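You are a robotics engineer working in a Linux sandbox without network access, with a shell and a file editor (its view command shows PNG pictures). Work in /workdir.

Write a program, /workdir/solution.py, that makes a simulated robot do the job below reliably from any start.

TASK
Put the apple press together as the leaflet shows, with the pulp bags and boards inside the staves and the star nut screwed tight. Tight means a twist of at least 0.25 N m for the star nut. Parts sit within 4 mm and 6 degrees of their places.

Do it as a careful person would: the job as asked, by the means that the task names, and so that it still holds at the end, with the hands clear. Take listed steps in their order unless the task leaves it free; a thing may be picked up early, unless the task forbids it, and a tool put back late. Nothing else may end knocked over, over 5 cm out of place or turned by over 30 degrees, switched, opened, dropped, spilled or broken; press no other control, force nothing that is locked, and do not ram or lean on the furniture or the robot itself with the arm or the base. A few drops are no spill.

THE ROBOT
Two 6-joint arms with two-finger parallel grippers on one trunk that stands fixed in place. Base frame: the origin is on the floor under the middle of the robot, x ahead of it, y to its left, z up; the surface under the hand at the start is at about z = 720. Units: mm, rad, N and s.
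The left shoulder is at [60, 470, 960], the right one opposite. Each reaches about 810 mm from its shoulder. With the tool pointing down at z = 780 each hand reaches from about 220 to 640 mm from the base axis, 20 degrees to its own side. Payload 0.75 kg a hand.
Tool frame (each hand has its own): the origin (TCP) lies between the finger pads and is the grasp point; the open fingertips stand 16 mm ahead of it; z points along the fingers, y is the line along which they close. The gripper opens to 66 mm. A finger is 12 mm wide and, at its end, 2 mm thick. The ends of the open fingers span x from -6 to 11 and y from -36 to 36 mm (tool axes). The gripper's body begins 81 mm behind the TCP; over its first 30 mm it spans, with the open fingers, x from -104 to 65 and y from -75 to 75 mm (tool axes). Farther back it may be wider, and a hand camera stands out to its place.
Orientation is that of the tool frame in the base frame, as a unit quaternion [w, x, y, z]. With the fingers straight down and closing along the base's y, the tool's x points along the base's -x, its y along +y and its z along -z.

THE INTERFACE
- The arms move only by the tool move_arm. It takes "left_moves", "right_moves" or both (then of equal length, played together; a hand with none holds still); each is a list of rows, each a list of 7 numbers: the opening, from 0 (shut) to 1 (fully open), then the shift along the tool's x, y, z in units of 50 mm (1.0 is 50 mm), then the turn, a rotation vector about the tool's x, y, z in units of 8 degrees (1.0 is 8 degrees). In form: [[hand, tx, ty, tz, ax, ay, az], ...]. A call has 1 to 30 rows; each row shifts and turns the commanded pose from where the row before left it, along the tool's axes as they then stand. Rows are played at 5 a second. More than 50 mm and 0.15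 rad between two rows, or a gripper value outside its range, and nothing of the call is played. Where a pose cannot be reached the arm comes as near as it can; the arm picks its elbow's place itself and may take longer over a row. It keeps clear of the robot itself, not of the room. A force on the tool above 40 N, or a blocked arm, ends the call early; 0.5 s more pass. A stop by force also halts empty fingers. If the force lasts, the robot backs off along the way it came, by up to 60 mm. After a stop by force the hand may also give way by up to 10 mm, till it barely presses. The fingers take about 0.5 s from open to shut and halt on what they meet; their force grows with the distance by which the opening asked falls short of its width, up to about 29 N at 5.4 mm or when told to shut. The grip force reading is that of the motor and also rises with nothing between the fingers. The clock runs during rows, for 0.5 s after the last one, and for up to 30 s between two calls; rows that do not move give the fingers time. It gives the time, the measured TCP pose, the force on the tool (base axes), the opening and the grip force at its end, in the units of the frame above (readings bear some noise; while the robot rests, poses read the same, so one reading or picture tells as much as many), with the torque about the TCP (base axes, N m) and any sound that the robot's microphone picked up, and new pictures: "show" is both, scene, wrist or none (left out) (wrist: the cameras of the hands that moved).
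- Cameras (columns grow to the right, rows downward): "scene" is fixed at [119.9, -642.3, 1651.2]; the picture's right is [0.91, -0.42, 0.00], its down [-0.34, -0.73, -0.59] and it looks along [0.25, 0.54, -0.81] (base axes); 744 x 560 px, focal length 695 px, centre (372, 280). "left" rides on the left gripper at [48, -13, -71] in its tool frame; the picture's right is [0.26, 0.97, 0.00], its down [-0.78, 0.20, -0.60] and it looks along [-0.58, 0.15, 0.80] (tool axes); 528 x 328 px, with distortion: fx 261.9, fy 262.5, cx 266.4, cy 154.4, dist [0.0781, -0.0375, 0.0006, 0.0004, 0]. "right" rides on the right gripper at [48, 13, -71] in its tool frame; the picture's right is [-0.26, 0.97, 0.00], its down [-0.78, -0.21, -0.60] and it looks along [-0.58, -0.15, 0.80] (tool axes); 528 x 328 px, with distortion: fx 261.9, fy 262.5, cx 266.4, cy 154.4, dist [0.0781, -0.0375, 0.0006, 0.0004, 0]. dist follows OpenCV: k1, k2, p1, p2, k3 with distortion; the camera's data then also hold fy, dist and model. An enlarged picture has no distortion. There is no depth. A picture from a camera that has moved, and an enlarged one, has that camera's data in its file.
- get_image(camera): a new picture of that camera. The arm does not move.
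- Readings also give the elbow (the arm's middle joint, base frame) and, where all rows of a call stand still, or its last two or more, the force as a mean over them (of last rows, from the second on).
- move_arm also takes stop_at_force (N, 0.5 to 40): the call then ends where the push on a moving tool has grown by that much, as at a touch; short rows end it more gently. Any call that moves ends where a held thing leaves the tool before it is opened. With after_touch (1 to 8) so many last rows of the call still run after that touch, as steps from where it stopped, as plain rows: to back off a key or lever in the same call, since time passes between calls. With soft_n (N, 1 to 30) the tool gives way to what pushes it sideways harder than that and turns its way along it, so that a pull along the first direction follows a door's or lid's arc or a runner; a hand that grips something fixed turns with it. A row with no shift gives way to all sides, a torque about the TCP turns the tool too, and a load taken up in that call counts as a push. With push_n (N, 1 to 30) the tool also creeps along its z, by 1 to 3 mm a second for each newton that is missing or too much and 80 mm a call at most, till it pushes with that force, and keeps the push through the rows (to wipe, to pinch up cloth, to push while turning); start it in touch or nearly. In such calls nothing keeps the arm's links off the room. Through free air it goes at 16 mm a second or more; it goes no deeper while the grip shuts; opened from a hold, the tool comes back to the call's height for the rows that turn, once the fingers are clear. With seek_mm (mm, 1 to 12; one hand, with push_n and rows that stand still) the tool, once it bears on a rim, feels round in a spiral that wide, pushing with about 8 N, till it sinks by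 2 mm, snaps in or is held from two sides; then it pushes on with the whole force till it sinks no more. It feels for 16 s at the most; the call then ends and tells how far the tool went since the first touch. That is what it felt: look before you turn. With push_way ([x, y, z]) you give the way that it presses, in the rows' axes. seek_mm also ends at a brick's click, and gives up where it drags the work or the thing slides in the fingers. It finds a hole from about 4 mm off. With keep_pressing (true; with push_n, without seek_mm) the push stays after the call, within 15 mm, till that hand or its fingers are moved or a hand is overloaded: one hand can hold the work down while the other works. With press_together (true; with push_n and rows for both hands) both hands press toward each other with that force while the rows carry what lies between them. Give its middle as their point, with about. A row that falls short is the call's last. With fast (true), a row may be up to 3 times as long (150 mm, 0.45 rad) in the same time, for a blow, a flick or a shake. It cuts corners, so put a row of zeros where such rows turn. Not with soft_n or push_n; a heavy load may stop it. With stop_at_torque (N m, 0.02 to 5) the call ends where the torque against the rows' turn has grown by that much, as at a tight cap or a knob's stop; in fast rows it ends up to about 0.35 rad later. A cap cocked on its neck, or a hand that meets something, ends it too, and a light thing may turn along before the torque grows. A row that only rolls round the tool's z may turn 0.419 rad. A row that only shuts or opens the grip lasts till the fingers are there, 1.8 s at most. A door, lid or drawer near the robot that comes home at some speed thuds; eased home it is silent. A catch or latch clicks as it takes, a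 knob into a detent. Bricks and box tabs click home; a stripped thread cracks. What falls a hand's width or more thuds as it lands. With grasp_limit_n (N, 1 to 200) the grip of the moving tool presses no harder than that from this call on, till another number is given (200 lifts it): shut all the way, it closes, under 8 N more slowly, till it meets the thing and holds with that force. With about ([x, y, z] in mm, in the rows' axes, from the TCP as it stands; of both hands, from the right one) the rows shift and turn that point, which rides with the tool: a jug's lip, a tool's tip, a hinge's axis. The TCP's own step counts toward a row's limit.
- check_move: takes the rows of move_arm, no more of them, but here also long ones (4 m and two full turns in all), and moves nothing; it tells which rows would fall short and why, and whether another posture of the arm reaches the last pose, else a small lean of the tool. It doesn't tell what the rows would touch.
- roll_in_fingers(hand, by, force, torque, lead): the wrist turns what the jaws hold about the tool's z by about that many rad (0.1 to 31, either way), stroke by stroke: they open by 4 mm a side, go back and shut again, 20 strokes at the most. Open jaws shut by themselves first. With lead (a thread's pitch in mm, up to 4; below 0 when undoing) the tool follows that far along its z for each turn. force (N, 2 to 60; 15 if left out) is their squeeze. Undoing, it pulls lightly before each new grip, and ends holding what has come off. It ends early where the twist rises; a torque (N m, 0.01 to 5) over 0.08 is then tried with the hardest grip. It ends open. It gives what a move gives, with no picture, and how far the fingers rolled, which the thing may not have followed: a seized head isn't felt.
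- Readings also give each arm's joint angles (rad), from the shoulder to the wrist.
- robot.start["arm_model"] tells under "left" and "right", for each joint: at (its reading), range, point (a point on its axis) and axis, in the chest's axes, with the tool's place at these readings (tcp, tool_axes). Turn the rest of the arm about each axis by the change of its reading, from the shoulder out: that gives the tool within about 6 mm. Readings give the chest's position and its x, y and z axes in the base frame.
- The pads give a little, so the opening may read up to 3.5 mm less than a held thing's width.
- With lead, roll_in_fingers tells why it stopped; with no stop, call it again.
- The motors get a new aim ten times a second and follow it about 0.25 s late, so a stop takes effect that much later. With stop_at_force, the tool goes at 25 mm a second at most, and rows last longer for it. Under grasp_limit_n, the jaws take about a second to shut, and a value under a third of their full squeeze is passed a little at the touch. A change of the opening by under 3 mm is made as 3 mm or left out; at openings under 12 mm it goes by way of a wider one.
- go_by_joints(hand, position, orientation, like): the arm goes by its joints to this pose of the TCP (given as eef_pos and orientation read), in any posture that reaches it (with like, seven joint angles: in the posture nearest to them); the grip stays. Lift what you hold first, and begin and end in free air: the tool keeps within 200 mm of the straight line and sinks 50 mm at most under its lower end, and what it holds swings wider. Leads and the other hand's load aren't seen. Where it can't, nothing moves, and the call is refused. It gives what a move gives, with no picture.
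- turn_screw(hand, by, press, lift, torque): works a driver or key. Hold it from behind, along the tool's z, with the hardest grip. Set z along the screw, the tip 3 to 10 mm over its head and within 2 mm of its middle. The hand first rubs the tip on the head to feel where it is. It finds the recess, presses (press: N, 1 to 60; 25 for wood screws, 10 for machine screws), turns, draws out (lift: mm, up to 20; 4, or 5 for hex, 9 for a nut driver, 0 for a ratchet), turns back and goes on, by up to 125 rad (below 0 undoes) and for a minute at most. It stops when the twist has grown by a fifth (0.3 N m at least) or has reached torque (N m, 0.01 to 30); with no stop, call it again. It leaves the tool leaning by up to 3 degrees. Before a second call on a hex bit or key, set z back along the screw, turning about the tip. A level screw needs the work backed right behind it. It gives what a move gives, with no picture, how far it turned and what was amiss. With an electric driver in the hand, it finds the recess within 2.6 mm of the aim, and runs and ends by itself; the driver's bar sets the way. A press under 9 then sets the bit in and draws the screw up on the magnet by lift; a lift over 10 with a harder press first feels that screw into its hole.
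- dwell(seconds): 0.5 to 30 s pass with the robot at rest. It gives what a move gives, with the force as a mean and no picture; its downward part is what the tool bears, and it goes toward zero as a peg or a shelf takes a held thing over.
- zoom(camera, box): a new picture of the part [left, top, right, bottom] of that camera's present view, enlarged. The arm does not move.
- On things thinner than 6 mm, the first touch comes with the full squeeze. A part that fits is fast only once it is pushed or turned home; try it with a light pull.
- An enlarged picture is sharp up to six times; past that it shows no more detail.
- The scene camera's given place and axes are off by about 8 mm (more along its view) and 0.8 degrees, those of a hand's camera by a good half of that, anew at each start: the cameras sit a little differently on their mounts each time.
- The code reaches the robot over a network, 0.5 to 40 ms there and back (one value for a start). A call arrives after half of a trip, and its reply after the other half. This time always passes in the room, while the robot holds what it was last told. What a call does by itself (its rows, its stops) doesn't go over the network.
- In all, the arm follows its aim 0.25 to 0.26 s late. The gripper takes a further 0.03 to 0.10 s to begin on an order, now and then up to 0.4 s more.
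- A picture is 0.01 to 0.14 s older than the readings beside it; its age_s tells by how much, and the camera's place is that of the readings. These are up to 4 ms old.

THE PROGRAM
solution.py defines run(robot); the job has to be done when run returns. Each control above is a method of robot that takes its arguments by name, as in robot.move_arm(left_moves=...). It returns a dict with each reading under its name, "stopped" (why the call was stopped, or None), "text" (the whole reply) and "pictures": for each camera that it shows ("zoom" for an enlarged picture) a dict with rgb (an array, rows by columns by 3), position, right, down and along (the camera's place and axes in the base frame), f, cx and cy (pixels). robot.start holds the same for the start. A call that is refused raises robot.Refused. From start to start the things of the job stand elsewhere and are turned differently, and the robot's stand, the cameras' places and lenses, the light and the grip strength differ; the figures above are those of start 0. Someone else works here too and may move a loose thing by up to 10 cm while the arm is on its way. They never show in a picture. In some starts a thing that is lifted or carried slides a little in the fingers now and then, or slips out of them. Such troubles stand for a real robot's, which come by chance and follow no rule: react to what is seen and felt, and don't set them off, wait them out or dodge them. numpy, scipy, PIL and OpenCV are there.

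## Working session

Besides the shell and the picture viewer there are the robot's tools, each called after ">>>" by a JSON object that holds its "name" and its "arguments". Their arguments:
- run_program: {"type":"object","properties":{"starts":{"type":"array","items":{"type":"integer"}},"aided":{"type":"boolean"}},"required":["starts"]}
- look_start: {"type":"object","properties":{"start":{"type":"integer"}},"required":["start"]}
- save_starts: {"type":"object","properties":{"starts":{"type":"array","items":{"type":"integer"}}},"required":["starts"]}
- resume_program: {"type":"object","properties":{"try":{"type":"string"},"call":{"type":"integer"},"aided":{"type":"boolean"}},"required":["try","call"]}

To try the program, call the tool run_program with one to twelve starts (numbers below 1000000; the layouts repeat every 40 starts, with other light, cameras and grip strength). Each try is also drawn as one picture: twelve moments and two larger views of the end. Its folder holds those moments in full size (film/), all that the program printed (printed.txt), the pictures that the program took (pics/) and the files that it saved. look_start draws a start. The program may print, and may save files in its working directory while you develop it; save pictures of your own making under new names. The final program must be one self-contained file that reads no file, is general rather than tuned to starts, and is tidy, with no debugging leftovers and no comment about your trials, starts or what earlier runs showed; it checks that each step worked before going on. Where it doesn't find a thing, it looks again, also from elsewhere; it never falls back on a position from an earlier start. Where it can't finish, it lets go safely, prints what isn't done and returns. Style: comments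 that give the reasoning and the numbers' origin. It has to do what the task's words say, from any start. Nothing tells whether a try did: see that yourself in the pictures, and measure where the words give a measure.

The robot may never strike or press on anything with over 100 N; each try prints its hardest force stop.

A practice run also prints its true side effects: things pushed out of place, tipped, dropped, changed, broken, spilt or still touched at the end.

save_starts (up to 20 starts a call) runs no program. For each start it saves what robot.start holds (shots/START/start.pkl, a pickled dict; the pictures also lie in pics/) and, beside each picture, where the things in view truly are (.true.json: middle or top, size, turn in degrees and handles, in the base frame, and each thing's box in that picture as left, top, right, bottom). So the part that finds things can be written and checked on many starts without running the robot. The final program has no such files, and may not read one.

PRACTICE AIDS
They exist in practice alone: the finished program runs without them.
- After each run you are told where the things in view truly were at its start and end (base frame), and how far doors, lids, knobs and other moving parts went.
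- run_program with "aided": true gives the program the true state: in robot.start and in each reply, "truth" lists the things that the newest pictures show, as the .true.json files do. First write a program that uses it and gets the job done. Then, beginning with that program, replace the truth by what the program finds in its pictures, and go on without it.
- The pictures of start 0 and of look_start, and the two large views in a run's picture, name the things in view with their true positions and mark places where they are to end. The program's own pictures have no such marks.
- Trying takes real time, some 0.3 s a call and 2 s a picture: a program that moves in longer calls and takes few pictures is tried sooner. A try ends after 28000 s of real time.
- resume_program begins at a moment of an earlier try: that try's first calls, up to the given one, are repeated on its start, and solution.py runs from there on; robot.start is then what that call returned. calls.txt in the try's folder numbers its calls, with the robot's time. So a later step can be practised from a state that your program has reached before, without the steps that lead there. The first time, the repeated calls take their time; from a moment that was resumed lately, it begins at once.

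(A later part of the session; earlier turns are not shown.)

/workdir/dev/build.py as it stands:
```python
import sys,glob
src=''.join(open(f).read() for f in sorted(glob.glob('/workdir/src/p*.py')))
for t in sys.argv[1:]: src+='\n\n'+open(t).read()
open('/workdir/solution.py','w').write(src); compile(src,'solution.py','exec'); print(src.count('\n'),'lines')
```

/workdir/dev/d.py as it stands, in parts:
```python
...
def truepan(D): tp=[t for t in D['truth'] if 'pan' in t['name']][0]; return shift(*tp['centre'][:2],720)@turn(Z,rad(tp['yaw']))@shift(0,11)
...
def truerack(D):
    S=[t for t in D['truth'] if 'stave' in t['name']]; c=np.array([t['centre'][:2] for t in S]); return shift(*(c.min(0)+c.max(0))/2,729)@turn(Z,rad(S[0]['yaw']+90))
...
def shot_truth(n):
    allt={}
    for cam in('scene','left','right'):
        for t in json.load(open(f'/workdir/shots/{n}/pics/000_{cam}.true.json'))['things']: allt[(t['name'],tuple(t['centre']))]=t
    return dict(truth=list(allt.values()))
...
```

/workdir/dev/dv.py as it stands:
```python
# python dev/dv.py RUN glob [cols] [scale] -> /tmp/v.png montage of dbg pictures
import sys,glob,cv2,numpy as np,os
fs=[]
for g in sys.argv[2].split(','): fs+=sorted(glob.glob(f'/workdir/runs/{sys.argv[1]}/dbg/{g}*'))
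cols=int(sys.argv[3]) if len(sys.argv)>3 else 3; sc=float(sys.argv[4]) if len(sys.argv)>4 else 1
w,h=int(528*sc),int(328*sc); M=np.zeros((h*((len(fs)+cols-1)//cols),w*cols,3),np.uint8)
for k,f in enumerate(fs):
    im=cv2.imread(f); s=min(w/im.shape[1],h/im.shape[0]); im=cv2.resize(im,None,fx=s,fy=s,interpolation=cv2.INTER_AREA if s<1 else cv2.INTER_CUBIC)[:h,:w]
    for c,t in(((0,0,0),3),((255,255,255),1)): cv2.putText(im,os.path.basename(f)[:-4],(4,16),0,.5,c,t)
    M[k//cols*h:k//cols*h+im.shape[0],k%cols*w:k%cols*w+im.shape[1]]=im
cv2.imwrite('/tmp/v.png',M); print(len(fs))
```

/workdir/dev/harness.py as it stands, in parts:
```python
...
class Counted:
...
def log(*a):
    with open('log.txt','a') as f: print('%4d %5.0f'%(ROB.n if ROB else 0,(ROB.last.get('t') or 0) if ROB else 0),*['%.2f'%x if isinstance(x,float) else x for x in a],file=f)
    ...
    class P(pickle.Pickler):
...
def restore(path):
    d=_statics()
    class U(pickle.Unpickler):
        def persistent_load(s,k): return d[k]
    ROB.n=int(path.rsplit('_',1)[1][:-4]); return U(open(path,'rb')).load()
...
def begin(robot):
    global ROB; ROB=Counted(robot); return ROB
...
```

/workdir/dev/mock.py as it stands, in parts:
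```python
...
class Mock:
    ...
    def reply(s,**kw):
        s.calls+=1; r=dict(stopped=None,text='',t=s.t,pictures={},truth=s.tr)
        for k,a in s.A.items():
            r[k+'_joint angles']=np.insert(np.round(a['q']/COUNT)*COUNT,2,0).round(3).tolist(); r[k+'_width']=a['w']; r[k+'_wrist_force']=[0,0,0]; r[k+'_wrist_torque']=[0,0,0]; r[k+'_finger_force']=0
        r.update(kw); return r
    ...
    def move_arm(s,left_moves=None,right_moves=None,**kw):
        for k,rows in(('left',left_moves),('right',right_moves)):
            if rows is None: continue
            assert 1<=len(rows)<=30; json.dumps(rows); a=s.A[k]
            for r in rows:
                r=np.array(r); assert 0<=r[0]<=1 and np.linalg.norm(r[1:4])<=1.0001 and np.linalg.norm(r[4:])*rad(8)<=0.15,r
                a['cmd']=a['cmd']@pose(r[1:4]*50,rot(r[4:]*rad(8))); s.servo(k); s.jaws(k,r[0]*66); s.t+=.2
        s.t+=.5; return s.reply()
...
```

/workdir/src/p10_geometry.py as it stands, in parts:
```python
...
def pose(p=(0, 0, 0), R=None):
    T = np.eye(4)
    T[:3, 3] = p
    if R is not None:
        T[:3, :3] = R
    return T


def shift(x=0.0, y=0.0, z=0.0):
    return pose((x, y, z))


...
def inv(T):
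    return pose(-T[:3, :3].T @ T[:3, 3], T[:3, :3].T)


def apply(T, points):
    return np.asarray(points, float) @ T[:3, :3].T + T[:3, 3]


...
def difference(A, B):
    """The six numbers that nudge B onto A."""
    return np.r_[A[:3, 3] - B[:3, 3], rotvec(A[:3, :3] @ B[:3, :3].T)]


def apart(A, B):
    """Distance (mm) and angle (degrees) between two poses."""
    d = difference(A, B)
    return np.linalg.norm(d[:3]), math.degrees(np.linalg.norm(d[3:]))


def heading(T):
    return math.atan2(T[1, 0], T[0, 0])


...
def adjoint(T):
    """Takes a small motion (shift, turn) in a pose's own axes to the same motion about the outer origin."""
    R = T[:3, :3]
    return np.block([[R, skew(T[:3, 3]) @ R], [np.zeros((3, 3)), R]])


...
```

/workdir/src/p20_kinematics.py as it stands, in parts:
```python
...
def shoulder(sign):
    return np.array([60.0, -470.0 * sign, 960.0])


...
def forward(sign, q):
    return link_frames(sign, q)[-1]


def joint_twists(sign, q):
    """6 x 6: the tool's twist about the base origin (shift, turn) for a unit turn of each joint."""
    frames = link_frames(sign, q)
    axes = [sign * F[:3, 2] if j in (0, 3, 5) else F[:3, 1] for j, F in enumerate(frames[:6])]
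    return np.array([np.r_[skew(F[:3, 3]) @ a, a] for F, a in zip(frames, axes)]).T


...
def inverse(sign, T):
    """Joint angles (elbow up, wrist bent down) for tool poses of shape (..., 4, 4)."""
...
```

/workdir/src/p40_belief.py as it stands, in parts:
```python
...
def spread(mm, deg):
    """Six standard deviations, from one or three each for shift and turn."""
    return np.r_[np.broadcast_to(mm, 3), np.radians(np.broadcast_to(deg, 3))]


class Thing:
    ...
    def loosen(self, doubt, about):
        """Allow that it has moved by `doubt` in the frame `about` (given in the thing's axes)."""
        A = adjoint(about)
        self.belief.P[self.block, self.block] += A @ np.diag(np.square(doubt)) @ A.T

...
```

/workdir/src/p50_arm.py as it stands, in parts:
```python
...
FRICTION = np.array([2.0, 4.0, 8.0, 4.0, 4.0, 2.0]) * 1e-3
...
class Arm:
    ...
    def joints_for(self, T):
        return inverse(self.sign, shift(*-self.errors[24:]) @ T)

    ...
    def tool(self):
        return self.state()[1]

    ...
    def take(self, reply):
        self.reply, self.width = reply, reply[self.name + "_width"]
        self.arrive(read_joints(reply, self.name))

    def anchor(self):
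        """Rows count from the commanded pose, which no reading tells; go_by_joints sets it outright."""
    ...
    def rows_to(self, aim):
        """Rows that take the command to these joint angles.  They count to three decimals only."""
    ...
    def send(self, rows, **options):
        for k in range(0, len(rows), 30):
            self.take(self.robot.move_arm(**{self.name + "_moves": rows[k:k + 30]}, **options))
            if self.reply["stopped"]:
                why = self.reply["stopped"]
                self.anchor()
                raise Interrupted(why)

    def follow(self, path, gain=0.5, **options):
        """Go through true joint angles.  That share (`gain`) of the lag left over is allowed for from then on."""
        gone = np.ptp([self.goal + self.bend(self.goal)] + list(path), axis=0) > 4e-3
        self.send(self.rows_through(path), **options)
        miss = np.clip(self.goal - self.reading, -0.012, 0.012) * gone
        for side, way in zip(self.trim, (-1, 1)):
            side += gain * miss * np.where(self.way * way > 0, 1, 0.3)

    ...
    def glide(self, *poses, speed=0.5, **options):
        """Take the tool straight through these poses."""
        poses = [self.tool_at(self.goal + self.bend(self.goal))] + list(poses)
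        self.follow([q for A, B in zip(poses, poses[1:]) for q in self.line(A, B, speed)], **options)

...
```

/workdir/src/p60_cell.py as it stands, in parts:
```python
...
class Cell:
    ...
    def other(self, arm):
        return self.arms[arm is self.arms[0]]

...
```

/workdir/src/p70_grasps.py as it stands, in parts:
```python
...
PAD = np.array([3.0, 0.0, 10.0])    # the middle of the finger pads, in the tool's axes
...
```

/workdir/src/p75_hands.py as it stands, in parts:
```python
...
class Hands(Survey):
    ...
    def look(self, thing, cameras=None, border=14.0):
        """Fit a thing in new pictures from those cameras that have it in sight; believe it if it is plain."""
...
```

```bash
cd /workdir; grep -v ' fit ' runs/021_start0/log.txt | cut -c11-250 | sed 's/  */ /g'
```

```text
 drift [ 1.63 21.99 0.87 -2.57 2.49 1.63]
 drift [ 1.63 21.99 0.87 -2.57 2.49 2.63]
 drift [ 1.63 19.99 0.87 -2.57 2.49 3.63]
 drift [ 1.63 18.99 2.87 -2.57 2.49 5.63]
 drift [ 3.63 17.99 7.87 -2.57 -2.51 3.63]
 (2.5 1.0 32) (-0.3 0.6 30) (-0.5 1.3 29) (-1.1 1.6 27) (-0.0 0.1 24) (0.8 -0.6 23) (0.1 0.1 24) (-1.2 -0.4 23) (-1.1 -0.6 23) (-1.1 -0.6 23) (-1.1 -0.6 23) (0.0 0.7 23) (0.3 1.0 23) (1.0 0.7 22) (1.0 0.7 22) (-0.0 0.8 21) (0.3 0.4 21)
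 TRIAL (0, 0) slip -1.5 True 17 [ 0.3 0.35 20.6 ] [0.58 0.45 0.21] CAUGHT [-1.21 0.57 17.36]
 (2.8 0.8 28) (1.3 -0.2 27) (1.3 0.2 26) (-0.3 -0.2 24) (-0.6 -0.3 23) (-0.9 -0.4 20) (-0.9 -0.4 20) (-0.5 -0.9 18) (-0.5 -0.9 18) (1.1 0.5 19) (1.4 0.5 18) (1.4 0.5 18) (1.2 0.5 18) (0.4 0.0 18)
 TRIAL (0, 0) slip -0.5 True 14 [ 0.44 0. 17.77] [0.23 0.04 0.12] in [-0.9 1.32 14.38]
 (2.9 -2.2 26) (1.1 -0.2 26) (1.5 0.1 26) (1.1 0.7 24) (0.2 0.2 24) (-1.9 1.1 23) (-1.2 -0.3 20) (-1.2 -0.3 20) (-0.8 -1.0 19) (0.8 -0.1 19) (1.1 0.2 19) (1.1 0.2 19) (0.7 -0.4 18) (0.7 -0.4 18) (0.0 -0.3 18)
 TRIAL (0, 0) slip 0.6 True 15 [ 0.01 -0.34 18.46] [0.15 0.37 0.23] CAUGHT [-2.92 1.68 16.14]
 TRIAL (0, 0) slip -0.1 True 11 [ 0.38 0.09 18.6 ] [ 0.31 0.39 -0.09] in [-1.15 1.93 15.75]
 TRIAL (0, 0) slip -0.1 True 4 [ 0.17 -0.24 21.07] [0.24 0.23 0.14] CAUGHT [-1.85 0.42 17.06]
 TRIAL (0, 0) slip -0.0 True 8 [-0.36 -0.13 19.72] [0.29 0.4 0.04] CAUGHT [-2.22 1.17 18.01]
 TRIAL (0, 0) slip 0.1 True 16 [-0.1 0.25 17.74] [0.31 0.36 0.2 ] in [-1.37 0.47 14.49]
 TRIAL (0, 0) slip -0.0 True 8 [ 0.31 -0.49 20.35] [0.32 0.31 0.01] in [-1.25 0.73 15.39]
 TRIAL (1, 0) slip 0.4 True 13 [ 1.31 0.39 18.99] [ 0.45 0.51 -0.04] CAUGHT [-0.52 2.22 17. ]
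 TRIAL (-1, 0) slip -0.3 True 23 [-1.04 -0.52 17.6 ] [ 0.36 0.36 -0.05] CAUGHT [-1.75 2.21 16.14]
 TRIAL (0, 1) slip -0.0 True 13 [ 0.38 0.55 19.01] [0.3 0.32 0.39] CAUGHT [-2.08 2.34 16.56]
 TRIAL (0, -1) slip -0.2 True 18 [-0.33 -0.88 19.83] [0.57 0.39 0.26] CAUGHT [-1.31 0.72 17.83]
 TRIAL (0, 2) slip 0.8 True 14 [ 0.22 1.5 20.79] [ 0.4 0.64 -0.1 ] CAUGHT [-2.23 3.55 18.45]
 TRIAL (0, -2) slip -0.3 True 14 [ 0.09 -2.31 19.3 ] [0.58 0.5 0.06] CAUGHT [-2.59 0.96 18.62]
 TRIAL (1.6, 0) slip -0.1 False 24 [ 3.52 -2.19 18.93] [0.16 0.16 0.28] CAUGHT [-1.85 0.51 16.55]
 TRIAL (-1.6, 0) slip 2.8 True 7 [-1.81 -0.08 20.86] [0.38 0.89 0.27] in [-1.55 1.56 13.09]
 TRIAL (1, 0) slip 0.4 True 12 [ 0.95 -0.3 21.07] [0.54 0.75 0.05] CAUGHT [-0.83 1.33 18.47]
 TRIAL (-1, 0) slip 1.3 True 9 [-0.98 0.2 19.38] [0.55 0.51 0.23] in [-1.33 0.89 13.9 ]
 TRIAL (0, 1) slip 1.5 False 24 [-0.9 1.71 19.61] [0.75 0.72 0.16] CAUGHT [-2.09 2.66 17.2 ]
 TRIAL (0, -1) slip 0.1 True 7 [ 0.15 -1.03 21.51] [0.54 0.89 0.2 ] CAUGHT [-1.49 1.13 18.94]
 TRIAL (0, 2) slip 1.0 True 12 [ 0.27 1.99 21.07] [0.66 0.57 0.28] in [-1.89 1.73 15.04]
 TRIAL (0, -2) slip 0.8 True 16 [-0.17 -2.05 18.73] [ 0.71 0.75 -0.12] CAUGHT [-0.92 1. 19.36]
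 TRIAL (1.6, 0) slip 1.0 False 24 [ 2.37 -1.39 17.94] [ 0.27 0.4 -0.16] CAUGHT [ 0.43 1.01 17.49]
 TRIAL (-1.6, 0) slip 1.6 True 19 [-1.73 -0.21 17.87] [0.57 0.64 0.05] in [-4.8 2.08 15.22]
 TRIAL (0, 3) slip 2.7 True 6 [ 0.29 3.27 20.75] [0.45 0.75 0.09] CAUGHT [-2.36 3.55 18.13]
 TRIAL (0, -3) slip 0.1 True 9 [-0.19 -3.44 20.87] [0.67 0.9 0.2 ] CAUGHT [-1.63 -0.79 19.42]
```

```bash
cd /workdir
python dev/dv.py 019_start0 'tip*' 3 1.0
```

```text
3
```

View /tmp/v.png

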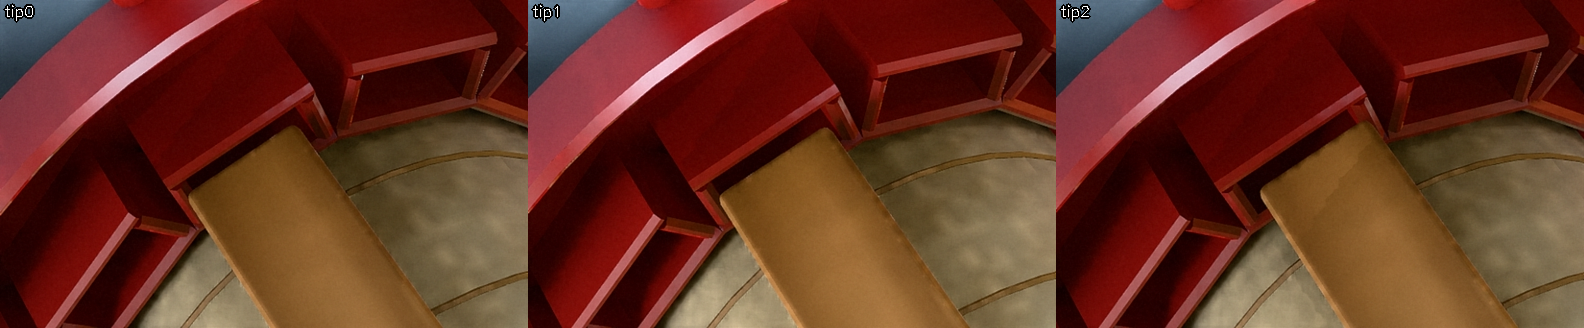

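```bash
cd /workdir; cat > dev/t_e4.py <<'EOF'
def run(robot):
    r=begin(robot); c=restore('/workdir/runs/019_start0/ck_234.pkl'); arm=c.arms[0]; other=c.arms[1]; th=arm.load; tr=c.tr; G=tr.goal; rng=np.random.default_rng(0)
    def at(x,y,z,**k): arm.glide(G@shift(x,y,z)@inv(th.local),**k)
    def o(): d=difference(th.T,G); R=G[:3,:3]; return R.T@d[:3],np.degrees(R.T@d[3:])
    def rel(*ps):
        T=forward(arm.sign,arm.aim); arm.send([r_ for p in ps for r_ in arm.rows_to(inverse(arm.sign,pose(G[:3,:3]@np.array(p,float))@T))]); arm.goal=arm.reading
    try:
        arm.anchor(); arm.trim*=0
        offs=[(0,0),(0,2),(0,-2),(2,0),(-2,0),(0,3.5),(0,-3.5),(2.5,2.5),(-2.5,-2.5),(3.5,0)]
        for mode in ('wiggle','seek'):
          for k,(x,y) in enumerate(offs):
            at(x,y,50,speed=.3,gain=0); l0=th.local; th.loosen(spread(.3,(.2,2,.2)),inv(th.local)@shift(*PAD)); c.look(th,[arm.camera,other.camera]); slip=np.degrees(difference(th.local,l0)[4])
            at(x,y,24,speed=.2,gain=.3); a=o()
            if mode=='wiggle':
                rel(*[(0,0,-z) for z in np.linspace(0,12,6)[1:]]); b=[o()[0]]
                for R in (2.5,4):
                    if b[-1][2]>14: rel(*[(R*math.cos(t),R*math.sin(t),0) for t in np.arange(9)*math.pi/4],(0,0,0)); b.append(o()[0])
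                log('WIGGLE',(x,y),'slip before %.1f'%slip,a[0],*b)
            else:
                t0=arm.reply['t']; way=(arm.tool[:3,:3].T@-Z).tolist()
                rep=r.move_arm(left_moves=[[0,0,0,0,0,0,0]]*5,push_n=6,seek_mm=4,push_way=way); arm.take(rep); b=o()
                log('SEEK',(x,y),'slip before %.1f'%slip,a[0],*b,'t %.1f'%(rep['t']-t0),rep['text'].split('\n')[0][:300]); arm.anchor(); log('   anchored',*o())
    except Exception: log(traceback.format_exc()); print('FAILED')
    log(r.last['text'])
EOF
python dev/build.py dev/harness.py dev/t_e4.py
```

```text
1965 lines
```

>>> {"name": "resume_program", "arguments": {"try": "019_start0", "call": 234}}

```text
start 0: the program ran to its end; ended at 625 s after 126 calls; force stops 0; side effects: press stave is still touched; picture: runs/022_start0/film.png
truly, at the start (base frame, mm): apple press pan middle [442.0, -40.0, 810.0], turned -90.0 degrees; oak stave middle [329.0, 339.0, 789.0], turned -88.0 degrees; oak stave middle [330.0, 295.0, 789.0], turned -88.0 degrees; oak stave middle [332.0, 251.0, 789.0], turned -88.0 degrees; oak stave middle [334.0, 207.0, 789.0], turned -88.0 degrees; oak stave middle [335.0, 163.0, 789.0], turned -88.0 degrees; oak stave middle [337.0, 119.0, 789.0], turned -88.0 degrees; oak stave middle [391.0, 341.0, 789.0], turned -88.0 degrees; oak stave middle [392.0, 297.0, 789.0], turned -88.0 degrees; oak stave middle [394.0, 253.0, 789.0], turned -88.0 degrees; oak stave middle [396.0, 209.0, 789.0], turned -88.0 degrees; oak stave middle [397.0, 165.0, 789.0], turned -88.0 degrees; oak stave middle [399.0, 121.0, 789.0], turned -88.0 degrees; basket hoop middle [513.0, 311.0, 751.0], turned 115.0 degrees; pulp bag middle [328.0, -243.0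, 771.0], turned -90.0 degrees; half-round pressing board middle [521.0, -243.0, 737.0], turned -90.0 degrees
truly, at the end (base frame, mm): apple press pan middle [442.0, -40.0, 810.0], turned -90.0 degrees; oak stave middle [329.0, 339.0, 789.0], turned -88.0 degrees; oak stave middle [330.0, 295.0, 789.0], turned -88.0 degrees; oak stave middle [332.0, 251.0, 789.0], turned -88.0 degrees; oak stave middle [334.0, 207.0, 789.0], turned -88.0 degrees; oak stave middle [335.0, 163.0, 789.0], turned -88.0 degrees; oak stave middle [388.0, -38.0, 831.0], turned 89.0 degrees; oak stave middle [391.0, 341.0, 789.0], turned -88.0 degrees; oak stave middle [392.0, 297.0, 789.0], turned -88.0 degrees; oak stave middle [394.0, 253.0, 789.0], turned -88.0 degrees; oak stave middle [396.0, 209.0, 789.0], turned -88.0 degrees; oak stave middle [397.0, 165.0, 789.0], turned -88.0 degrees; oak stave middle [399.0, 121.0, 789.0], turned -88.0 degrees; basket hoop middle [513.0, 311.0, 751.0], turned 115.0 degrees; pulp bag middle [481.0, -40.0, 792.0], turned -89.0 degrees; half-round pressing board middle [483.0, -40.0, 843.0], turned -90.0 degrees
```

```bash
cd /workdir; grep -v ' fit ' runs/022_start0/log.txt | cut -c1-420 | sed 's/  */ /g' | head -60
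```

```text
 240 354 WIGGLE (0, 0) slip before -1.9 [ 0.58 0.12 24.08] [-0.03 -0.96 12.51]
 246 361 WIGGLE (0, 2) slip before 0.5 [ 1.09 2. 22.32] [-0.93 3.62 16.14] [-0.04 0.13 9.61]
 253 372 WIGGLE (0, -2) slip before 0.9 [ 2.65 -6.73 18.17] [-2.64 -1.69 17.42] [-3.03 1.48 18.27] [-1.76 1.68 18.15]
 260 382 WIGGLE (2, 0) slip before -2.5 [ 1.52 1.31 29.21] [ 0.77 1.76 22.72] [ 0.33 -1.26 16.81] [ 0.33 -0.56 16.62]
 266 389 WIGGLE (-2, 0) slip before 0.5 [-2.88 -1.49 23.6 ] [-1.45 0.62 15.35] [-0.22 -3.79 4.49]
 272 397 WIGGLE (0, 3.5) slip before 3.0 [ 0.33 2.16 25.45] [-1.41 4.7 18.15] [-0.5 1.3 5.73]
 279 407 WIGGLE (0, -3.5) slip before 0.9 [ 0.79 -5.06 21.13] [-1.51 -1.35 18.6 ] [-1.07 1.09 18.28] [-0.26 -0.03 17.56]
 286 417 WIGGLE (2.5, 2.5) slip before -2.9 [ 2.66 2.93 27.46] [ 2.69 2.97 20.25] [ 2.37 0.84 19.15] [ 4.16 2.2 22.28]
 293 427 WIGGLE (-2.5, -2.5) slip before 0.1 [-0.11 -2.69 23.93] [-3.45 1.88 19.01] [-0.99 3.48 19.13] [-0.49 4.08 19.6 ]
 300 437 WIGGLE (3.5, 0) slip before -2.9 [ 4.38 0.67 26.71] [ 2.18 1.2 21.87] [ 2.01 -0.69 18.73] [ 2.21 -1.1 19.91]
 305 459 SEEK (0, 0) slip before -0.3 [-0.57 -1. 25.19] [-2.12 3.01 -2. ] [ 1.15 0.59 -0.43] t 19.1 t: 459.1
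 306 460 anchored [-1.6 2.44 -2.19] [ 1.04 0.59 -0.72]
 311 468 STOP move_arm stopped in row 5 (left hand): it sank and bears again, or is held from two sides; the commanded pose is now the measured one
 311 468 SEEK (0, 2) slip before -0.4 [-0.44 2.57 22.78] [-5.33 6.22 -1.35] [1.32 0.22 0.25] t 4.2 t: 467.9
 312 469 anchored [-4.76 6.21 -1.35] [1.32 0.13 0.17]
 317 492 SEEK (0, -2) slip before -1.6 [ 0.58 -2.07 22.51] [-2.78 1.99 -2.93] [1.37 0.36 0.6 ] t 19.4 t: 491.8
 318 492 anchored [-2.78 1.99 -2.93] [1.37 0.36 0.6 ]
 323 514 SEEK (2, 0) slip before 0.5 [ 1.87 0.61 21.46] [-1.69 1.95 15.24] [ 1.32 -0.43 -0.3 ] t 17.7 t: 514.0
 324 515 anchored [-1.25 1.84 15.6 ] [ 1.27 -0.54 -0.3 ]
 329 537 SEEK (-2, 0) slip before -1.1 [-1.82 0.03 21.55] [-4.22 4.52 -6.7 ] [1.01 0.33 1.64] t 19.1 t: 537.3
 330 538 anchored [-4.18 4.77 -4.95] [1.09 0.34 1.68]
 335 546 STOP move_arm stopped in row 5 (left hand): it sank and bears again, or is held from two sides; the commanded pose is now the measured one
 335 546 SEEK (0, 3.5) slip before -1.5 [-1.19 2.54 24.49] [-4.34 7.2 -5.9 ] [1.09 0.24 0.04] t 4.5 t: 546.4
 336 547 anchored [-4.08 7.2 -5.07] [1.11 0.19 0.07]
 341 556 STOP move_arm stopped in row 5 (left hand): it sank and bears again, or is held from two sides; the commanded pose is now the measured one
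 341 556 SEEK (0, -3.5) slip before -2.2 [-1.04 -3.3 24.82] [-3.44 1.71 -6.4 ] [ 0.99 0.27 -0.14] t 4.6 t: 555.5
 342 556 anchored [-3.44 1.71 -6.4 ] [ 0.99 0.27 -0.14]
 347 578 SEEK (2.5, 2.5) slip before 0.5 [ 3.34 3.02 23.57] [ 0.05 4.27 11.52] [ 0.85 -0.33 0.46] t 18.0 t: 578.0
 348 579 anchored [-0.04 4.27 11.52] [ 0.85 -0.28 0.38]
 353 602 SEEK (-2.5, -2.5) slip before -1.7 [-2.97 -2.67 23.49] [-1.8 -0.32 -8.68] [1.42 1.05 1.44] t 19.7 t: 602.0
 354 603 anchored [-1.77 0.16 -8.46] [1.52 1.14 1.24]
 359 625 SEEK (3.5, 0) slip before 1.2 [ 2.38 -0.67 24.36] [1.24 3.07 9.79] [ 1.01 0.49 -0.59] t 18.1 t: 624.7
 360 625 anchored [2.03 2.62 9.6 ] [ 0.92 0.37 -0.67]
 360 625 t: 625.4
left_eef_pos: [387.8, -34.0, 877.0]
left_orientation: [-0.21, -0.673, 0.678, -0.208]
left_wrist_force: [-3.3, 4.3, -1.2]
left_wrist_torque: [-0.07, -0.16, 0.06]
left_width: 8.8
left_finger_force: 29.3
left_joint angles: [0.873, 0.675, 0.0, 1.29, 0.55, 0.775, 2.115]
left_elbow: [211.0, 291.0, 1156.8]
right_eef_pos: [252.9, -43.4, 889.7]
right_orientation: [0.22, 0.075, 0.954, 0.188]
right_wrist_force: [0.8, 0.7, -0.3]
right_wrist_torque: [0.05, -0.01, 0.01]
right_width: 66.0
right_finger_force: 0.0
right_joint angles: [1.293, 0.26, 0.0, 1.95, -0.696, 0.56, 1.976]
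right_elbow: [97.0, -339.9, 1234.8]
chest position: [0.0, -0.0, 959.9]
chest axes: [[1.0, 0.0, 0.0], [0.0, 1.0, 0.0], [0.0, 0.0, 1.0]]
```

```bash
cd /workdir
cat > dev/t_e4.py <<'EOF'
def home_in(self,T,onward,gain):
    q = self.joints_for(T); ahead = self.joints_for(onward) - q
    back = np.where(ahead < 0, 1, -1) * np.maximum(np.abs(ahead) * 8 / apart(T, onward)[0], 5e-3)
    self.follow([q + back, q + back, q + 0.55 * back, q + 0.2 * back, q, q], gain=gain)
def inch(self,T,point,way,short,within):
    across=np.eye(3)-np.outer(way,way)
    for n in range(12):
        at=apply(self.tool,point); miss=apply(T,point)-at; left,aside=miss@way-short,across@miss
        if left<1.5 and np.linalg.norm(aside)<within: break
        J=adjoint(shift(*-at))@joint_twists(self.sign,self.q); change=np.linalg.solve(J,np.r_[max(left*.55,0)*way,0,0,0])
        pair=[0,4] if abs(math.cos(self.q[3]))>.6 else [0,3]; K=across@J[:3,pair]; fix=np.linalg.lstsq(K,aside,rcond=None)[0]
        fix*=np.abs(fix)*np.linalg.norm(K,axis=0)>.5*within; change[pair]+=.7*fix
        turning=(change*self.way<0)&(np.abs(change)>5e-4); turning[[1,2]]=False
        self.way=np.where(np.abs(change)>5e-4,np.sign(change),self.way)
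        self.send(self.rows_to(self.aim+change+turning*self.way*FRICTION*1.1)); self.goal=self.reading
    return n
def run(robot):
    r=begin(robot); c=restore('/workdir/runs/019_start0/ck_234.pkl'); arm=c.arms[0]; other=c.arms[1]; th=arm.load; tr=c.tr; G=tr.goal; rng=np.random.default_rng(0)
    def at(x,y,z,**k): arm.glide(G@shift(x,y,z)@inv(th.local),**k)
    def o(): d=difference(th.T,G); R=G[:3,:3]; return (R.T@d[:3]).round(1)
    def rel(*ps):
        T=forward(arm.sign,arm.aim); arm.send([r_ for p in ps for r_ in arm.rows_to(inverse(arm.sign,pose(G[:3,:3]@np.array(p,float))@T))]); arm.goal=arm.reading
    try:
        arm.anchor(); arm.trim*=0
        for k in range(36):
            mode='ABC'[k%3]
            at(0,0,60,speed=.3,gain=0); at(*rng.uniform(-6,6,2),120,gain=0); l0=th.local; th.loosen(spread((1,.2,1),(.2,2,.2)),inv(th.local)@shift(*PAD)); c.look(th); slip=np.degrees(difference(th.local,l0)[4])
            W=G@inv(th.local)
            if mode=='A':
                at(0,0,23,speed=.4,gain=.4); f=o()
                for n in range(6):
                    if np.linalg.norm(o()[:2])<.9: break
                    home_in(arm,shift(z=23)@W,W,.5)
            elif mode=='B': at(0,0,32,speed=.4,gain=.4); f=o(); n=inch(arm,W,th.local[:3,3],-Z,22,.9)
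            else: at(0,0,23,speed=.4,gain=.4); f=o(); n=0
            a=o(); rel(*[(0,0,-z) for z in np.linspace(0,a[2]-7,7)[1:]]); b=[o()]
            for R in (2.5,3.5):
                if b[-1][2]>13: rel(*[(R*math.cos(t),R*math.sin(t),0) for t in np.arange(9)*math.pi/4],(0,0,0)); b.append(o())
            log(mode,'slip %.1f'%slip,f,n,a,'->',*[x[2] for x in b],'IN' if b[-1][2]<13 else 'caught')
    except Exception: log(traceback.format_exc()); print('FAILED')
EOF
python dev/build.py dev/harness.py dev/t_e4.py
```

```text
1981 lines
```

>>> {"name": "resume_program", "arguments": {"try": "019_start0", "call": 234}}

```text
start 0: the program ran to its end; ended at 713 s after 347 calls; force stops 0; side effects: press stave is still touched; picture: runs/023_start0/film.png
truly, at the start (base frame, mm): apple press pan middle [442.0, -40.0, 810.0], turned -90.0 degrees; oak stave middle [329.0, 339.0, 789.0], turned -88.0 degrees; oak stave middle [330.0, 295.0, 789.0], turned -88.0 degrees; oak stave middle [332.0, 251.0, 789.0], turned -88.0 degrees; oak stave middle [334.0, 207.0, 789.0], turned -88.0 degrees; oak stave middle [335.0, 163.0, 789.0], turned -88.0 degrees; oak stave middle [337.0, 119.0, 789.0], turned -88.0 degrees; oak stave middle [391.0, 341.0, 789.0], turned -88.0 degrees; oak stave middle [392.0, 297.0, 789.0], turned -88.0 degrees; oak stave middle [394.0, 253.0, 789.0], turned -88.0 degrees; oak stave middle [396.0, 209.0, 789.0], turned -88.0 degrees; oak stave middle [397.0, 165.0, 789.0], turned -88.0 degrees; oak stave middle [399.0, 121.0, 789.0], turned -88.0 degrees; basket hoop middle [513.0, 311.0, 751.0], turned 115.0 degrees; pulp bag middle [328.0, -243.0, 771.0], turned -90.0 degrees; half-round pressing board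 middle [521.0, -243.0, 737.0], turned -90.0 degrees
truly, at the end (base frame, mm): apple press pan middle [442.0, -40.0, 810.0], turned -90.0 degrees; oak stave middle [329.0, 339.0, 789.0], turned -88.0 degrees; oak stave middle [330.0, 295.0, 789.0], turned -88.0 degrees; oak stave middle [332.0, 251.0, 789.0], turned -88.0 degrees; oak stave middle [334.0, 207.0, 789.0], turned -88.0 degrees; oak stave middle [335.0, 163.0, 789.0], turned -88.0 degrees; oak stave middle [391.0, -40.0, 812.0], turned 91.0 degrees; oak stave middle [391.0, 341.0, 789.0], turned -88.0 degrees; oak stave middle [392.0, 297.0, 789.0], turned -88.0 degrees; oak stave middle [394.0, 253.0, 789.0], turned -88.0 degrees; oak stave middle [396.0, 209.0, 789.0], turned -88.0 degrees; oak stave middle [397.0, 165.0, 789.0], turned -88.0 degrees; oak stave middle [399.0, 121.0, 789.0], turned -88.0 degrees; basket hoop middle [513.0, 311.0, 751.0], turned 115.0 degrees; pulp bag middle [481.0, -40.0, 792.0], turned -89.0 degrees; half-round pressing board middle [483.0, -40.0, 843.0], turned -90.0 degrees
```

```bash
cd /workdir; grep -v ' fit ' runs/023_start0/log.txt | cut -c11-420 | sed 's/  */ /g' | sort -s -k1,1 | head -60
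```

```text
 A slip -1.7 [ 0.5 0.5 23. ] 0 [ 0.5 0.5 23. ] -> 7.50 IN
 A slip 1.0 [ 2.2 0.6 22.5] 2 [-0. -0.2 22.8] -> 8.60 IN
 A slip 0.0 [-0. 0.4 23.1] 0 [-0. 0.4 23.1] -> 6.50 IN
 A slip 1.2 [ 1.5 0.7 23.2] 3 [ 0.3 -0.3 22.8] -> 7.30 IN
 A slip 0.0 [-2.4 -1.1 23. ] 4 [-0.2 -0.4 22.1] -> 11.60 IN
 A slip 0.0 [-0.8 0.2 24.3] 0 [-0.8 0.2 24.3] -> 9.30 IN
 A slip 0.0 [ 0.7 0.3 23.5] 0 [ 0.7 0.3 23.5] -> 8.10 IN
 A slip -27.1 [-0.1 2. 24.6] 3 [-0. 0.2 23.9] -> 10.80 IN
 A slip 0.0 [-1.2 1.5 24. ] 1 [ 0. 0.7 22.9] -> 7.50 IN
 A slip -0.1 [ 0.6 1.3 23.6] 2 [-0.4 0.5 23. ] -> 6.80 IN
 A slip 0.7 [ 1.4 0.8 22.9] 1 [ 0.3 0.8 23.2] -> 7.90 IN
 A slip 1.0 [ 0.6 -1.2 21.3] 5 [ 0.7 -2. 19.9] -> 18.30 7.00 IN
 B slip -0.1 [-0.5 -0.9 34. ] 3 [ 0. 0.2 23. ] -> 5.70 IN
 B slip 0.2 [ 0.6 0.3 31.1] 7 [ 0.2 0.7 18. ] -> 12.70 IN
 B slip 0.5 [ 1.4 0. 32.6] 3 [-0.4 0.5 21.9] -> 9.30 IN
 B slip 0.2 [ 5.3 5.6 33.4] 11 [ 5.5 -2. 12.8] -> 10.70 IN
 B slip 0.0 [ 1.7 2.7 33.4] 8 [ 0.4 -0.2 18.8] -> 12.50 IN
 B slip 0.0 [ 1. 1.1 31.6] 3 [ 0.6 -0.3 22.9] -> 9.20 IN
 B slip 0.0 [ 2.4 0.4 32.3] 2 [ 0.4 -0.3 22.8] -> 9.00 IN
 B slip 0.3 [-0.3 1.2 35.1] 2 [-0.6 -0.7 22.6] -> 7.40 IN
 B slip 0.1 [ 1.6 2.6 33.6] 3 [ 0.1 -0.8 21.9] -> 8.30 IN
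 B slip 0.5 [ 2.1 -0.9 31.2] 5 [ 0.1 -0.5 19.7] -> 10.20 IN
 B slip 0.7 [ 0.8 -0.5 30.9] 9 [-0. -0.2 20.8] -> 10.80 IN
 B slip 0.3 [-1.3 2. 36. ] 11 [-2.1 0.3 20.5] -> 11.90 IN
 C slip 0.3 [ 0.7 0.5 22.7] 0 [ 0.7 0.5 22.7] -> 7.70 IN
 C slip 0.3 [-2.1 -0.3 24. ] 0 [-2.1 -0.3 24. ] -> 7.00 IN
 C slip 0.2 [ 1. 1.3 22.8] 0 [ 1. 1.3 22.8] -> 9.10 IN
 C slip -2.0 [-0.8 -1.4 21.6] 0 [-0.8 -1.4 21.6] -> 11.10 IN
 C slip 0.0 [ 0.8 -0.3 23.8] 0 [ 0.8 -0.3 23.8] -> 10.70 IN
 C slip 0.0 [ 1.3 0.5 23.2] 0 [ 1.3 0.5 23.2] -> 8.50 IN
 C slip 0.0 [-0.4 -1.4 21.7] 0 [-0.4 -1.4 21.7] -> 7.80 IN
 C slip -0.0 [ 0.7 1.4 23.4] 0 [ 0.7 1.4 23.4] -> 9.00 IN
 C slip -0.0 [-0.7 0.8 22. ] 0 [-0.7 0.8 22. ] -> 10.00 IN
 C slip 0.9 [-0.8 -0.1 21.9] 0 [-0.8 -0.1 21.9] -> 6.70 IN
 C slip 0.7 [ 0.4 -1.9 21.3] 0 [ 0.4 -1.9 21.3] -> 9.20 IN
 C slip 0.4 [ 0.2 2.5 24.8] 0 [ 0.2 2.5 24.8] -> 17.00 2.10 IN
```

```bash
cd /workdir; grep -n -B12 -A8 'slip -27' runs/023_start0/log.txt | cut -c1-170 | sed 's/  */ /g'
```

```text
33- 390 509 A slip 0.0 [-0.8 0.2 24.3] 0 [-0.8 0.2 24.3] -> 9.30 IN
34- 395 0 fit 18 stave slr like 0.06 score 0.43 col 0.51 n 280 surp 3.7 moved [-0.95 15.95 3.41] [ 5.07 0.55 -0.04]
35- 400 518 B slip 0.0 [ 1. 1.1 31.6] 3 [ 0.6 -0.3 22.9] -> 9.20 IN
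36- 405 0 fit 19 stave slr like 0.04 score 0.45 col 0.49 n 287 surp 2.1 moved [-0.6 8.88 2.55] [ 2.92 0.35 -0.18]
37- 407 526 C slip 0.0 [ 1.3 0.5 23.2] 0 [ 1.3 0.5 23.2] -> 8.50 IN
38- 412 0 fit 20 stave slr like 0.05 score 0.40 col 0.52 n 275 surp 3.4 moved [-0.7 17.98 4.76] [ 6.01 0.44 -0.07]
39- 414 533 A slip 0.0 [ 0.7 0.3 23.5] 0 [ 0.7 0.3 23.5] -> 8.10 IN
40- 419 0 fit 21 stave slr like 0.06 score 0.44 col 0.49 n 291 surp 2.3 moved [-1.18 9.06 2.74] [4.67 0.7 0.5 ]
41- 423 542 B slip 0.0 [ 2.4 0.4 32.3] 2 [ 0.4 -0.3 22.8] -> 9.00 IN
42- 428 0 fit 22 stave slr like 0.05 score 0.43 col 0.50 n 284 surp 2.1 moved [0.48 7.2 4.3 ] [ 1.87 -0.09 -0.07]
43- 430 550 C slip 0.0 [-0.4 -1.4 21.7] 0 [-0.4 -1.4 21.7] -> 7.80 IN
44- 435 0 fit 23 stave slr like 0.34 score 0.67 col 0.92 n 262 surp 4.7 moved [-0.21 55.88 1.88] [27.11 0.06 1.05]
45: 440 563 A slip -27.1 [-0.1 2. 24.6] 3 [-0. 0.2 23.9] -> 10.80 IN
46- 445 0 fit 24 stave slr like 0.43 score 0.68 col 0.87 n 276 surp 2.3 moved [-0.13 -0.64 1.28] [-0.27 -0.03 -0.64]
47- 449 572 B slip 0.3 [-0.3 1.2 35.1] 2 [-0.6 -0.7 22.6] -> 7.40 IN
48- 454 0 fit 25 stave slr like 0.48 score 0.70 col 0.88 n 278 surp 1.7 moved [0.12 0.35 0.92] [ 0.04 -0.08 -0.21]
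49- 456 579 C slip -0.0 [ 0.7 1.4 23.4] 0 [ 0.7 1.4 23.4] -> 9.00 IN
50- 461 0 fit 26 stave slr like 0.46 score 0.70 col 0.88 n 278 surp 1.5 moved [ 0.01 -0.24 0.74] [-0.01 -0.04 -0.07]
51- 464 588 A slip 0.0 [-1.2 1.5 24. ] 1 [ 0. 0.7 22.9] -> 7.50 IN
52- 469 0 fit 27 stave slr like 0.46 score 0.71 col 0.89 n 306 surp 2.4 moved [-0.04 0.01 2.19] [-0.06 0.01 -0.17]
53- 474 598 B slip 0.1 [ 1.6 2.6 33.6] 3 [ 0.1 -0.8 21.9] -> 8.30 IN
```

```bash
cd /workdir; grep -v 'pan' runs/023_start0/log.txt | sed 's/  */ /g' | awk '/fit/{l=$8} !/fit/{print "like",l,$0}' | cut -c1-110
```

```text
like 0.58  242 356 A slip -1.7 [ 0.5 0.5 23. ] 0 [ 0.5 0.5 23. ] -> 7.50 IN
like 0.60  252 366 B slip -0.1 [-0.5 -0.9 34. ] 3 [ 0. 0.2 23. ] -> 5.70 IN
like 0.63  259 373 C slip 0.3 [ 0.7 0.5 22.7] 0 [ 0.7 0.5 22.7] -> 7.70 IN
like 0.60  269 385 A slip 1.0 [ 2.2 0.6 22.5] 2 [-0. -0.2 22.8] -> 8.60 IN
like 0.62  283 397 B slip 0.2 [ 0.6 0.3 31.1] 7 [ 0.2 0.7 18. ] -> 12.70 IN
like 0.66  290 404 C slip 0.3 [-2.1 -0.3 24. ] 0 [-2.1 -0.3 24. ] -> 7.00 IN
like 0.68  297 412 A slip 0.0 [-0. 0.4 23.1] 0 [-0. 0.4 23.1] -> 6.50 IN
like 0.67  307 422 B slip 0.5 [ 1.4 0. 32.6] 3 [-0.4 0.5 21.9] -> 9.30 IN
like 0.68  314 429 C slip 0.2 [ 1. 1.3 22.8] 0 [ 1. 1.3 22.8] -> 9.10 IN
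like 0.66  324 442 A slip 1.2 [ 1.5 0.7 23.2] 3 [ 0.3 -0.3 22.8] -> 7.30 IN
like 0.58  343 458 B slip 0.2 [ 5.3 5.6 33.4] 11 [ 5.5 -2. 12.8] -> 10.70 IN
like 0.66  350 466 C slip -2.0 [-0.8 -1.4 21.6] 0 [-0.8 -1.4 21.6] -> 11.10 IN
like 0.05  361 480 A slip 0.0 [-2.4 -1.1 23. ] 4 [-0.2 -0.4 22.1] -> 11.60 IN
like 0.05  376 494 B slip 0.0 [ 1.7 2.7 33.4] 8 [ 0.4 -0.2 18.8] -> 12.50 IN
like 0.07  383 501 C slip 0.0 [ 0.8 -0.3 23.8] 0 [ 0.8 -0.3 23.8] -> 10.70 IN
like 0.07  390 509 A slip 0.0 [-0.8 0.2 24.3] 0 [-0.8 0.2 24.3] -> 9.30 IN
like 0.06  400 518 B slip 0.0 [ 1. 1.1 31.6] 3 [ 0.6 -0.3 22.9] -> 9.20 IN
like 0.04  407 526 C slip 0.0 [ 1.3 0.5 23.2] 0 [ 1.3 0.5 23.2] -> 8.50 IN
like 0.05  414 533 A slip 0.0 [ 0.7 0.3 23.5] 0 [ 0.7 0.3 23.5] -> 8.10 IN
like 0.06  423 542 B slip 0.0 [ 2.4 0.4 32.3] 2 [ 0.4 -0.3 22.8] -> 9.00 IN
like 0.05  430 550 C slip 0.0 [-0.4 -1.4 21.7] 0 [-0.4 -1.4 21.7] -> 7.80 IN
like 0.34  440 563 A slip -27.1 [-0.1 2. 24.6] 3 [-0. 0.2 23.9] -> 10.80 IN
like 0.43  449 572 B slip 0.3 [-0.3 1.2 35.1] 2 [-0.6 -0.7 22.6] -> 7.40 IN
like 0.48  456 579 C slip -0.0 [ 0.7 1.4 23.4] 0 [ 0.7 1.4 23.4] -> 9.00 IN
like 0.46  464 588 A slip 0.0 [-1.2 1.5 24. ] 1 [ 0. 0.7 22.9] -> 7.50 IN
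like 0.46  474 598 B slip 0.1 [ 1.6 2.6 33.6] 3 [ 0.1 -0.8 21.9] -> 8.30 IN
like 0.44  481 606 C slip -0.0 [-0.7 0.8 22. ] 0 [-0.7 0.8 22. ] -> 10.00 IN
like 0.47  490 617 A slip -0.1 [ 0.6 1.3 23.6] 2 [-0.4 0.5 23. ] -> 6.80 IN
like 0.60  502 628 B slip 0.5 [ 2.1 -0.9 31.2] 5 [ 0.1 -0.5 19.7] -> 10.20 IN
like 0.62  509 636 C slip 0.9 [-0.8 -0.1 21.9] 0 [-0.8 -0.1 21.9] -> 6.70 IN
like 0.66  517 645 A slip 0.7 [ 1.4 0.8 22.9] 1 [ 0.3 0.8 23.2] -> 7.90 IN
like 0.65  533 659 B slip 0.7 [ 0.8 -0.5 30.9] 9 [-0. -0.2 20.8] -> 10.80 IN
like 0.65  540 666 C slip 0.7 [ 0.4 -1.9 21.3] 0 [ 0.4 -1.9 21.3] -> 9.20 IN
like 0.63  554 687 A slip 1.0 [ 0.6 -1.2 21.3] 5 [ 0.7 -2. 19.9] -> 18.30 7.00 IN
like 0.67  573 703 B slip 0.3 [-1.3 2. 36. ] 11 [-2.1 0.3 20.5] -> 11.90 IN
like 0.61  581 713 C slip 0.4 [ 0.2 2.5 24.8] 0 [ 0.2 2.5 24.8] -> 17.00 2.10 IN
```

```bash
cd /workdir
cat > /tmp/a.py <<'EOF'
exec(open('/workdir/dev/d.py').read())
for n in range(20):
    D=shot_truth(n)
    try: P=truepan(D)
    except Exception: print(n,'no pan'); continue
    K=truerack(D); d=[np.linalg.norm((P[:3,3]-shoulder(s))[:2]) for s in(-1,1)]
    print(n,P[:2,3].round(),round(math.degrees(heading(P))),np.round(d),'rack',K[:2,3].round(),'others',[(t['name'].split()[-1],round(t['centre'][0]),round(t['centre'][1])) for t in D['truth'] if 'stave' not in t['name'] and 'pan' not in t['name']][:4])
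EOF
python /tmp/a.py
```

```text
0 [453. -40.] -90 [644. 583.] rack [364. 230.] others [('hoop', 513, 311), ('bag', 328, -243), ('board', 521, -243)]
1 [537.   8.] -86 [664. 675.] rack [428. 284.] others [('hoop', 568, 348), ('bag', 349, -199), ('board', 571, -193)]
2 [441.  72.] -85 [551. 662.] rack [303. 330.] others [('hoop', 460, 404), ('bag', 278, -143), ('board', 480, -191)]
3 [474.  27.] -94 [606. 647.] rack [360. 286.] others [('hoop', 526, 306), ('bag', 326, -146), ('board', 443, -269)]
4 [ 443. -138.] -80 [719. 507.] rack [348. 136.] others [('hoop', 498, 156), ('bag', 328, -345), ('board', 500, -326)]
5 [327. -97.] -88 [626. 459.] rack [254. 175.] others [('hoop', 452, 237), ('bag', 229, -237), ('board', 421, -293)]
6 [525.  55.] 108 [623. 701.] rack [513. 340.] others [('hoop', 642, 325), ('bag', 475, -147), ('board', 675, -139)]
7 [486.  74.] -85 [582. 691.] rack [403. 330.] others [('hoop', 555, 407), ('bag', 351, -83), ('board', 574, -142), ('bag', 367, -427)]
8 [430. -40.] -1 [630. 567.] rack [404. 228.] others [('hoop', 580, 247), ('bag', 355, -226), ('board', 578, -248)]
9 [458. 115.] -83 [533. 708.] rack [346. 376.] others [('hoop', 495, 467), ('bag', 328, -93), ('board', 530, -144)]
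10 [434. -39.] -97 [632. 570.] rack [303. 230.] others [('hoop', 486, 225), ('bag', 261, -277), ('board', 459, -226)]
11 [ 392. -191.] -91 [740. 434.] rack [312.  86.] others [('hoop', 468, 49), ('bag', 284, -397), ('board', 475, -427)]
12 [ 490. -162.] -88 [764. 529.] rack [397. 136.] others [('hoop', 552, 85), ('bag', 363, -345), ('board', 578, -350)]
13 [ 358. -143.] -97 [682. 442.] rack [303. 130.] others [('hoop', 477, 176), ('bag', 264, -398), ('board', 461, -321)]
14 [451.   4.] 81 [609. 614.] rack [356. 288.] others [('hoop', 502, 216), ('bag', 317, -210), ('board', 527, -198)]
15 [387. -33.] -95 [600. 546.] rack [291. 228.] others [('hoop', 437, 292), ('bag', 264, -113), ('board', 454, -219)]
16 [433. -33.] -100 [626. 575.] rack [308. 232.] others [('hoop', 487, 186), ('bag', 255, -231), ('board', 466, -305)]
17 [387.  79.] -94 [510. 639.] rack [315. 341.] others [('hoop', 496, 393), ('bag', 256, -89), ('board', 460, -103)]
18 [546. -35.] -85 [701. 652.] rack [474. 240.] others [('hoop', 617, 304), ('bag', 423, -216), ('board', 617, -239)]
19 [474. -92.] -89 [698. 561.] rack [378. 177.] others [('hoop', 505, 181), ('bag', 309, -335), ('board', 521, -293)]
```

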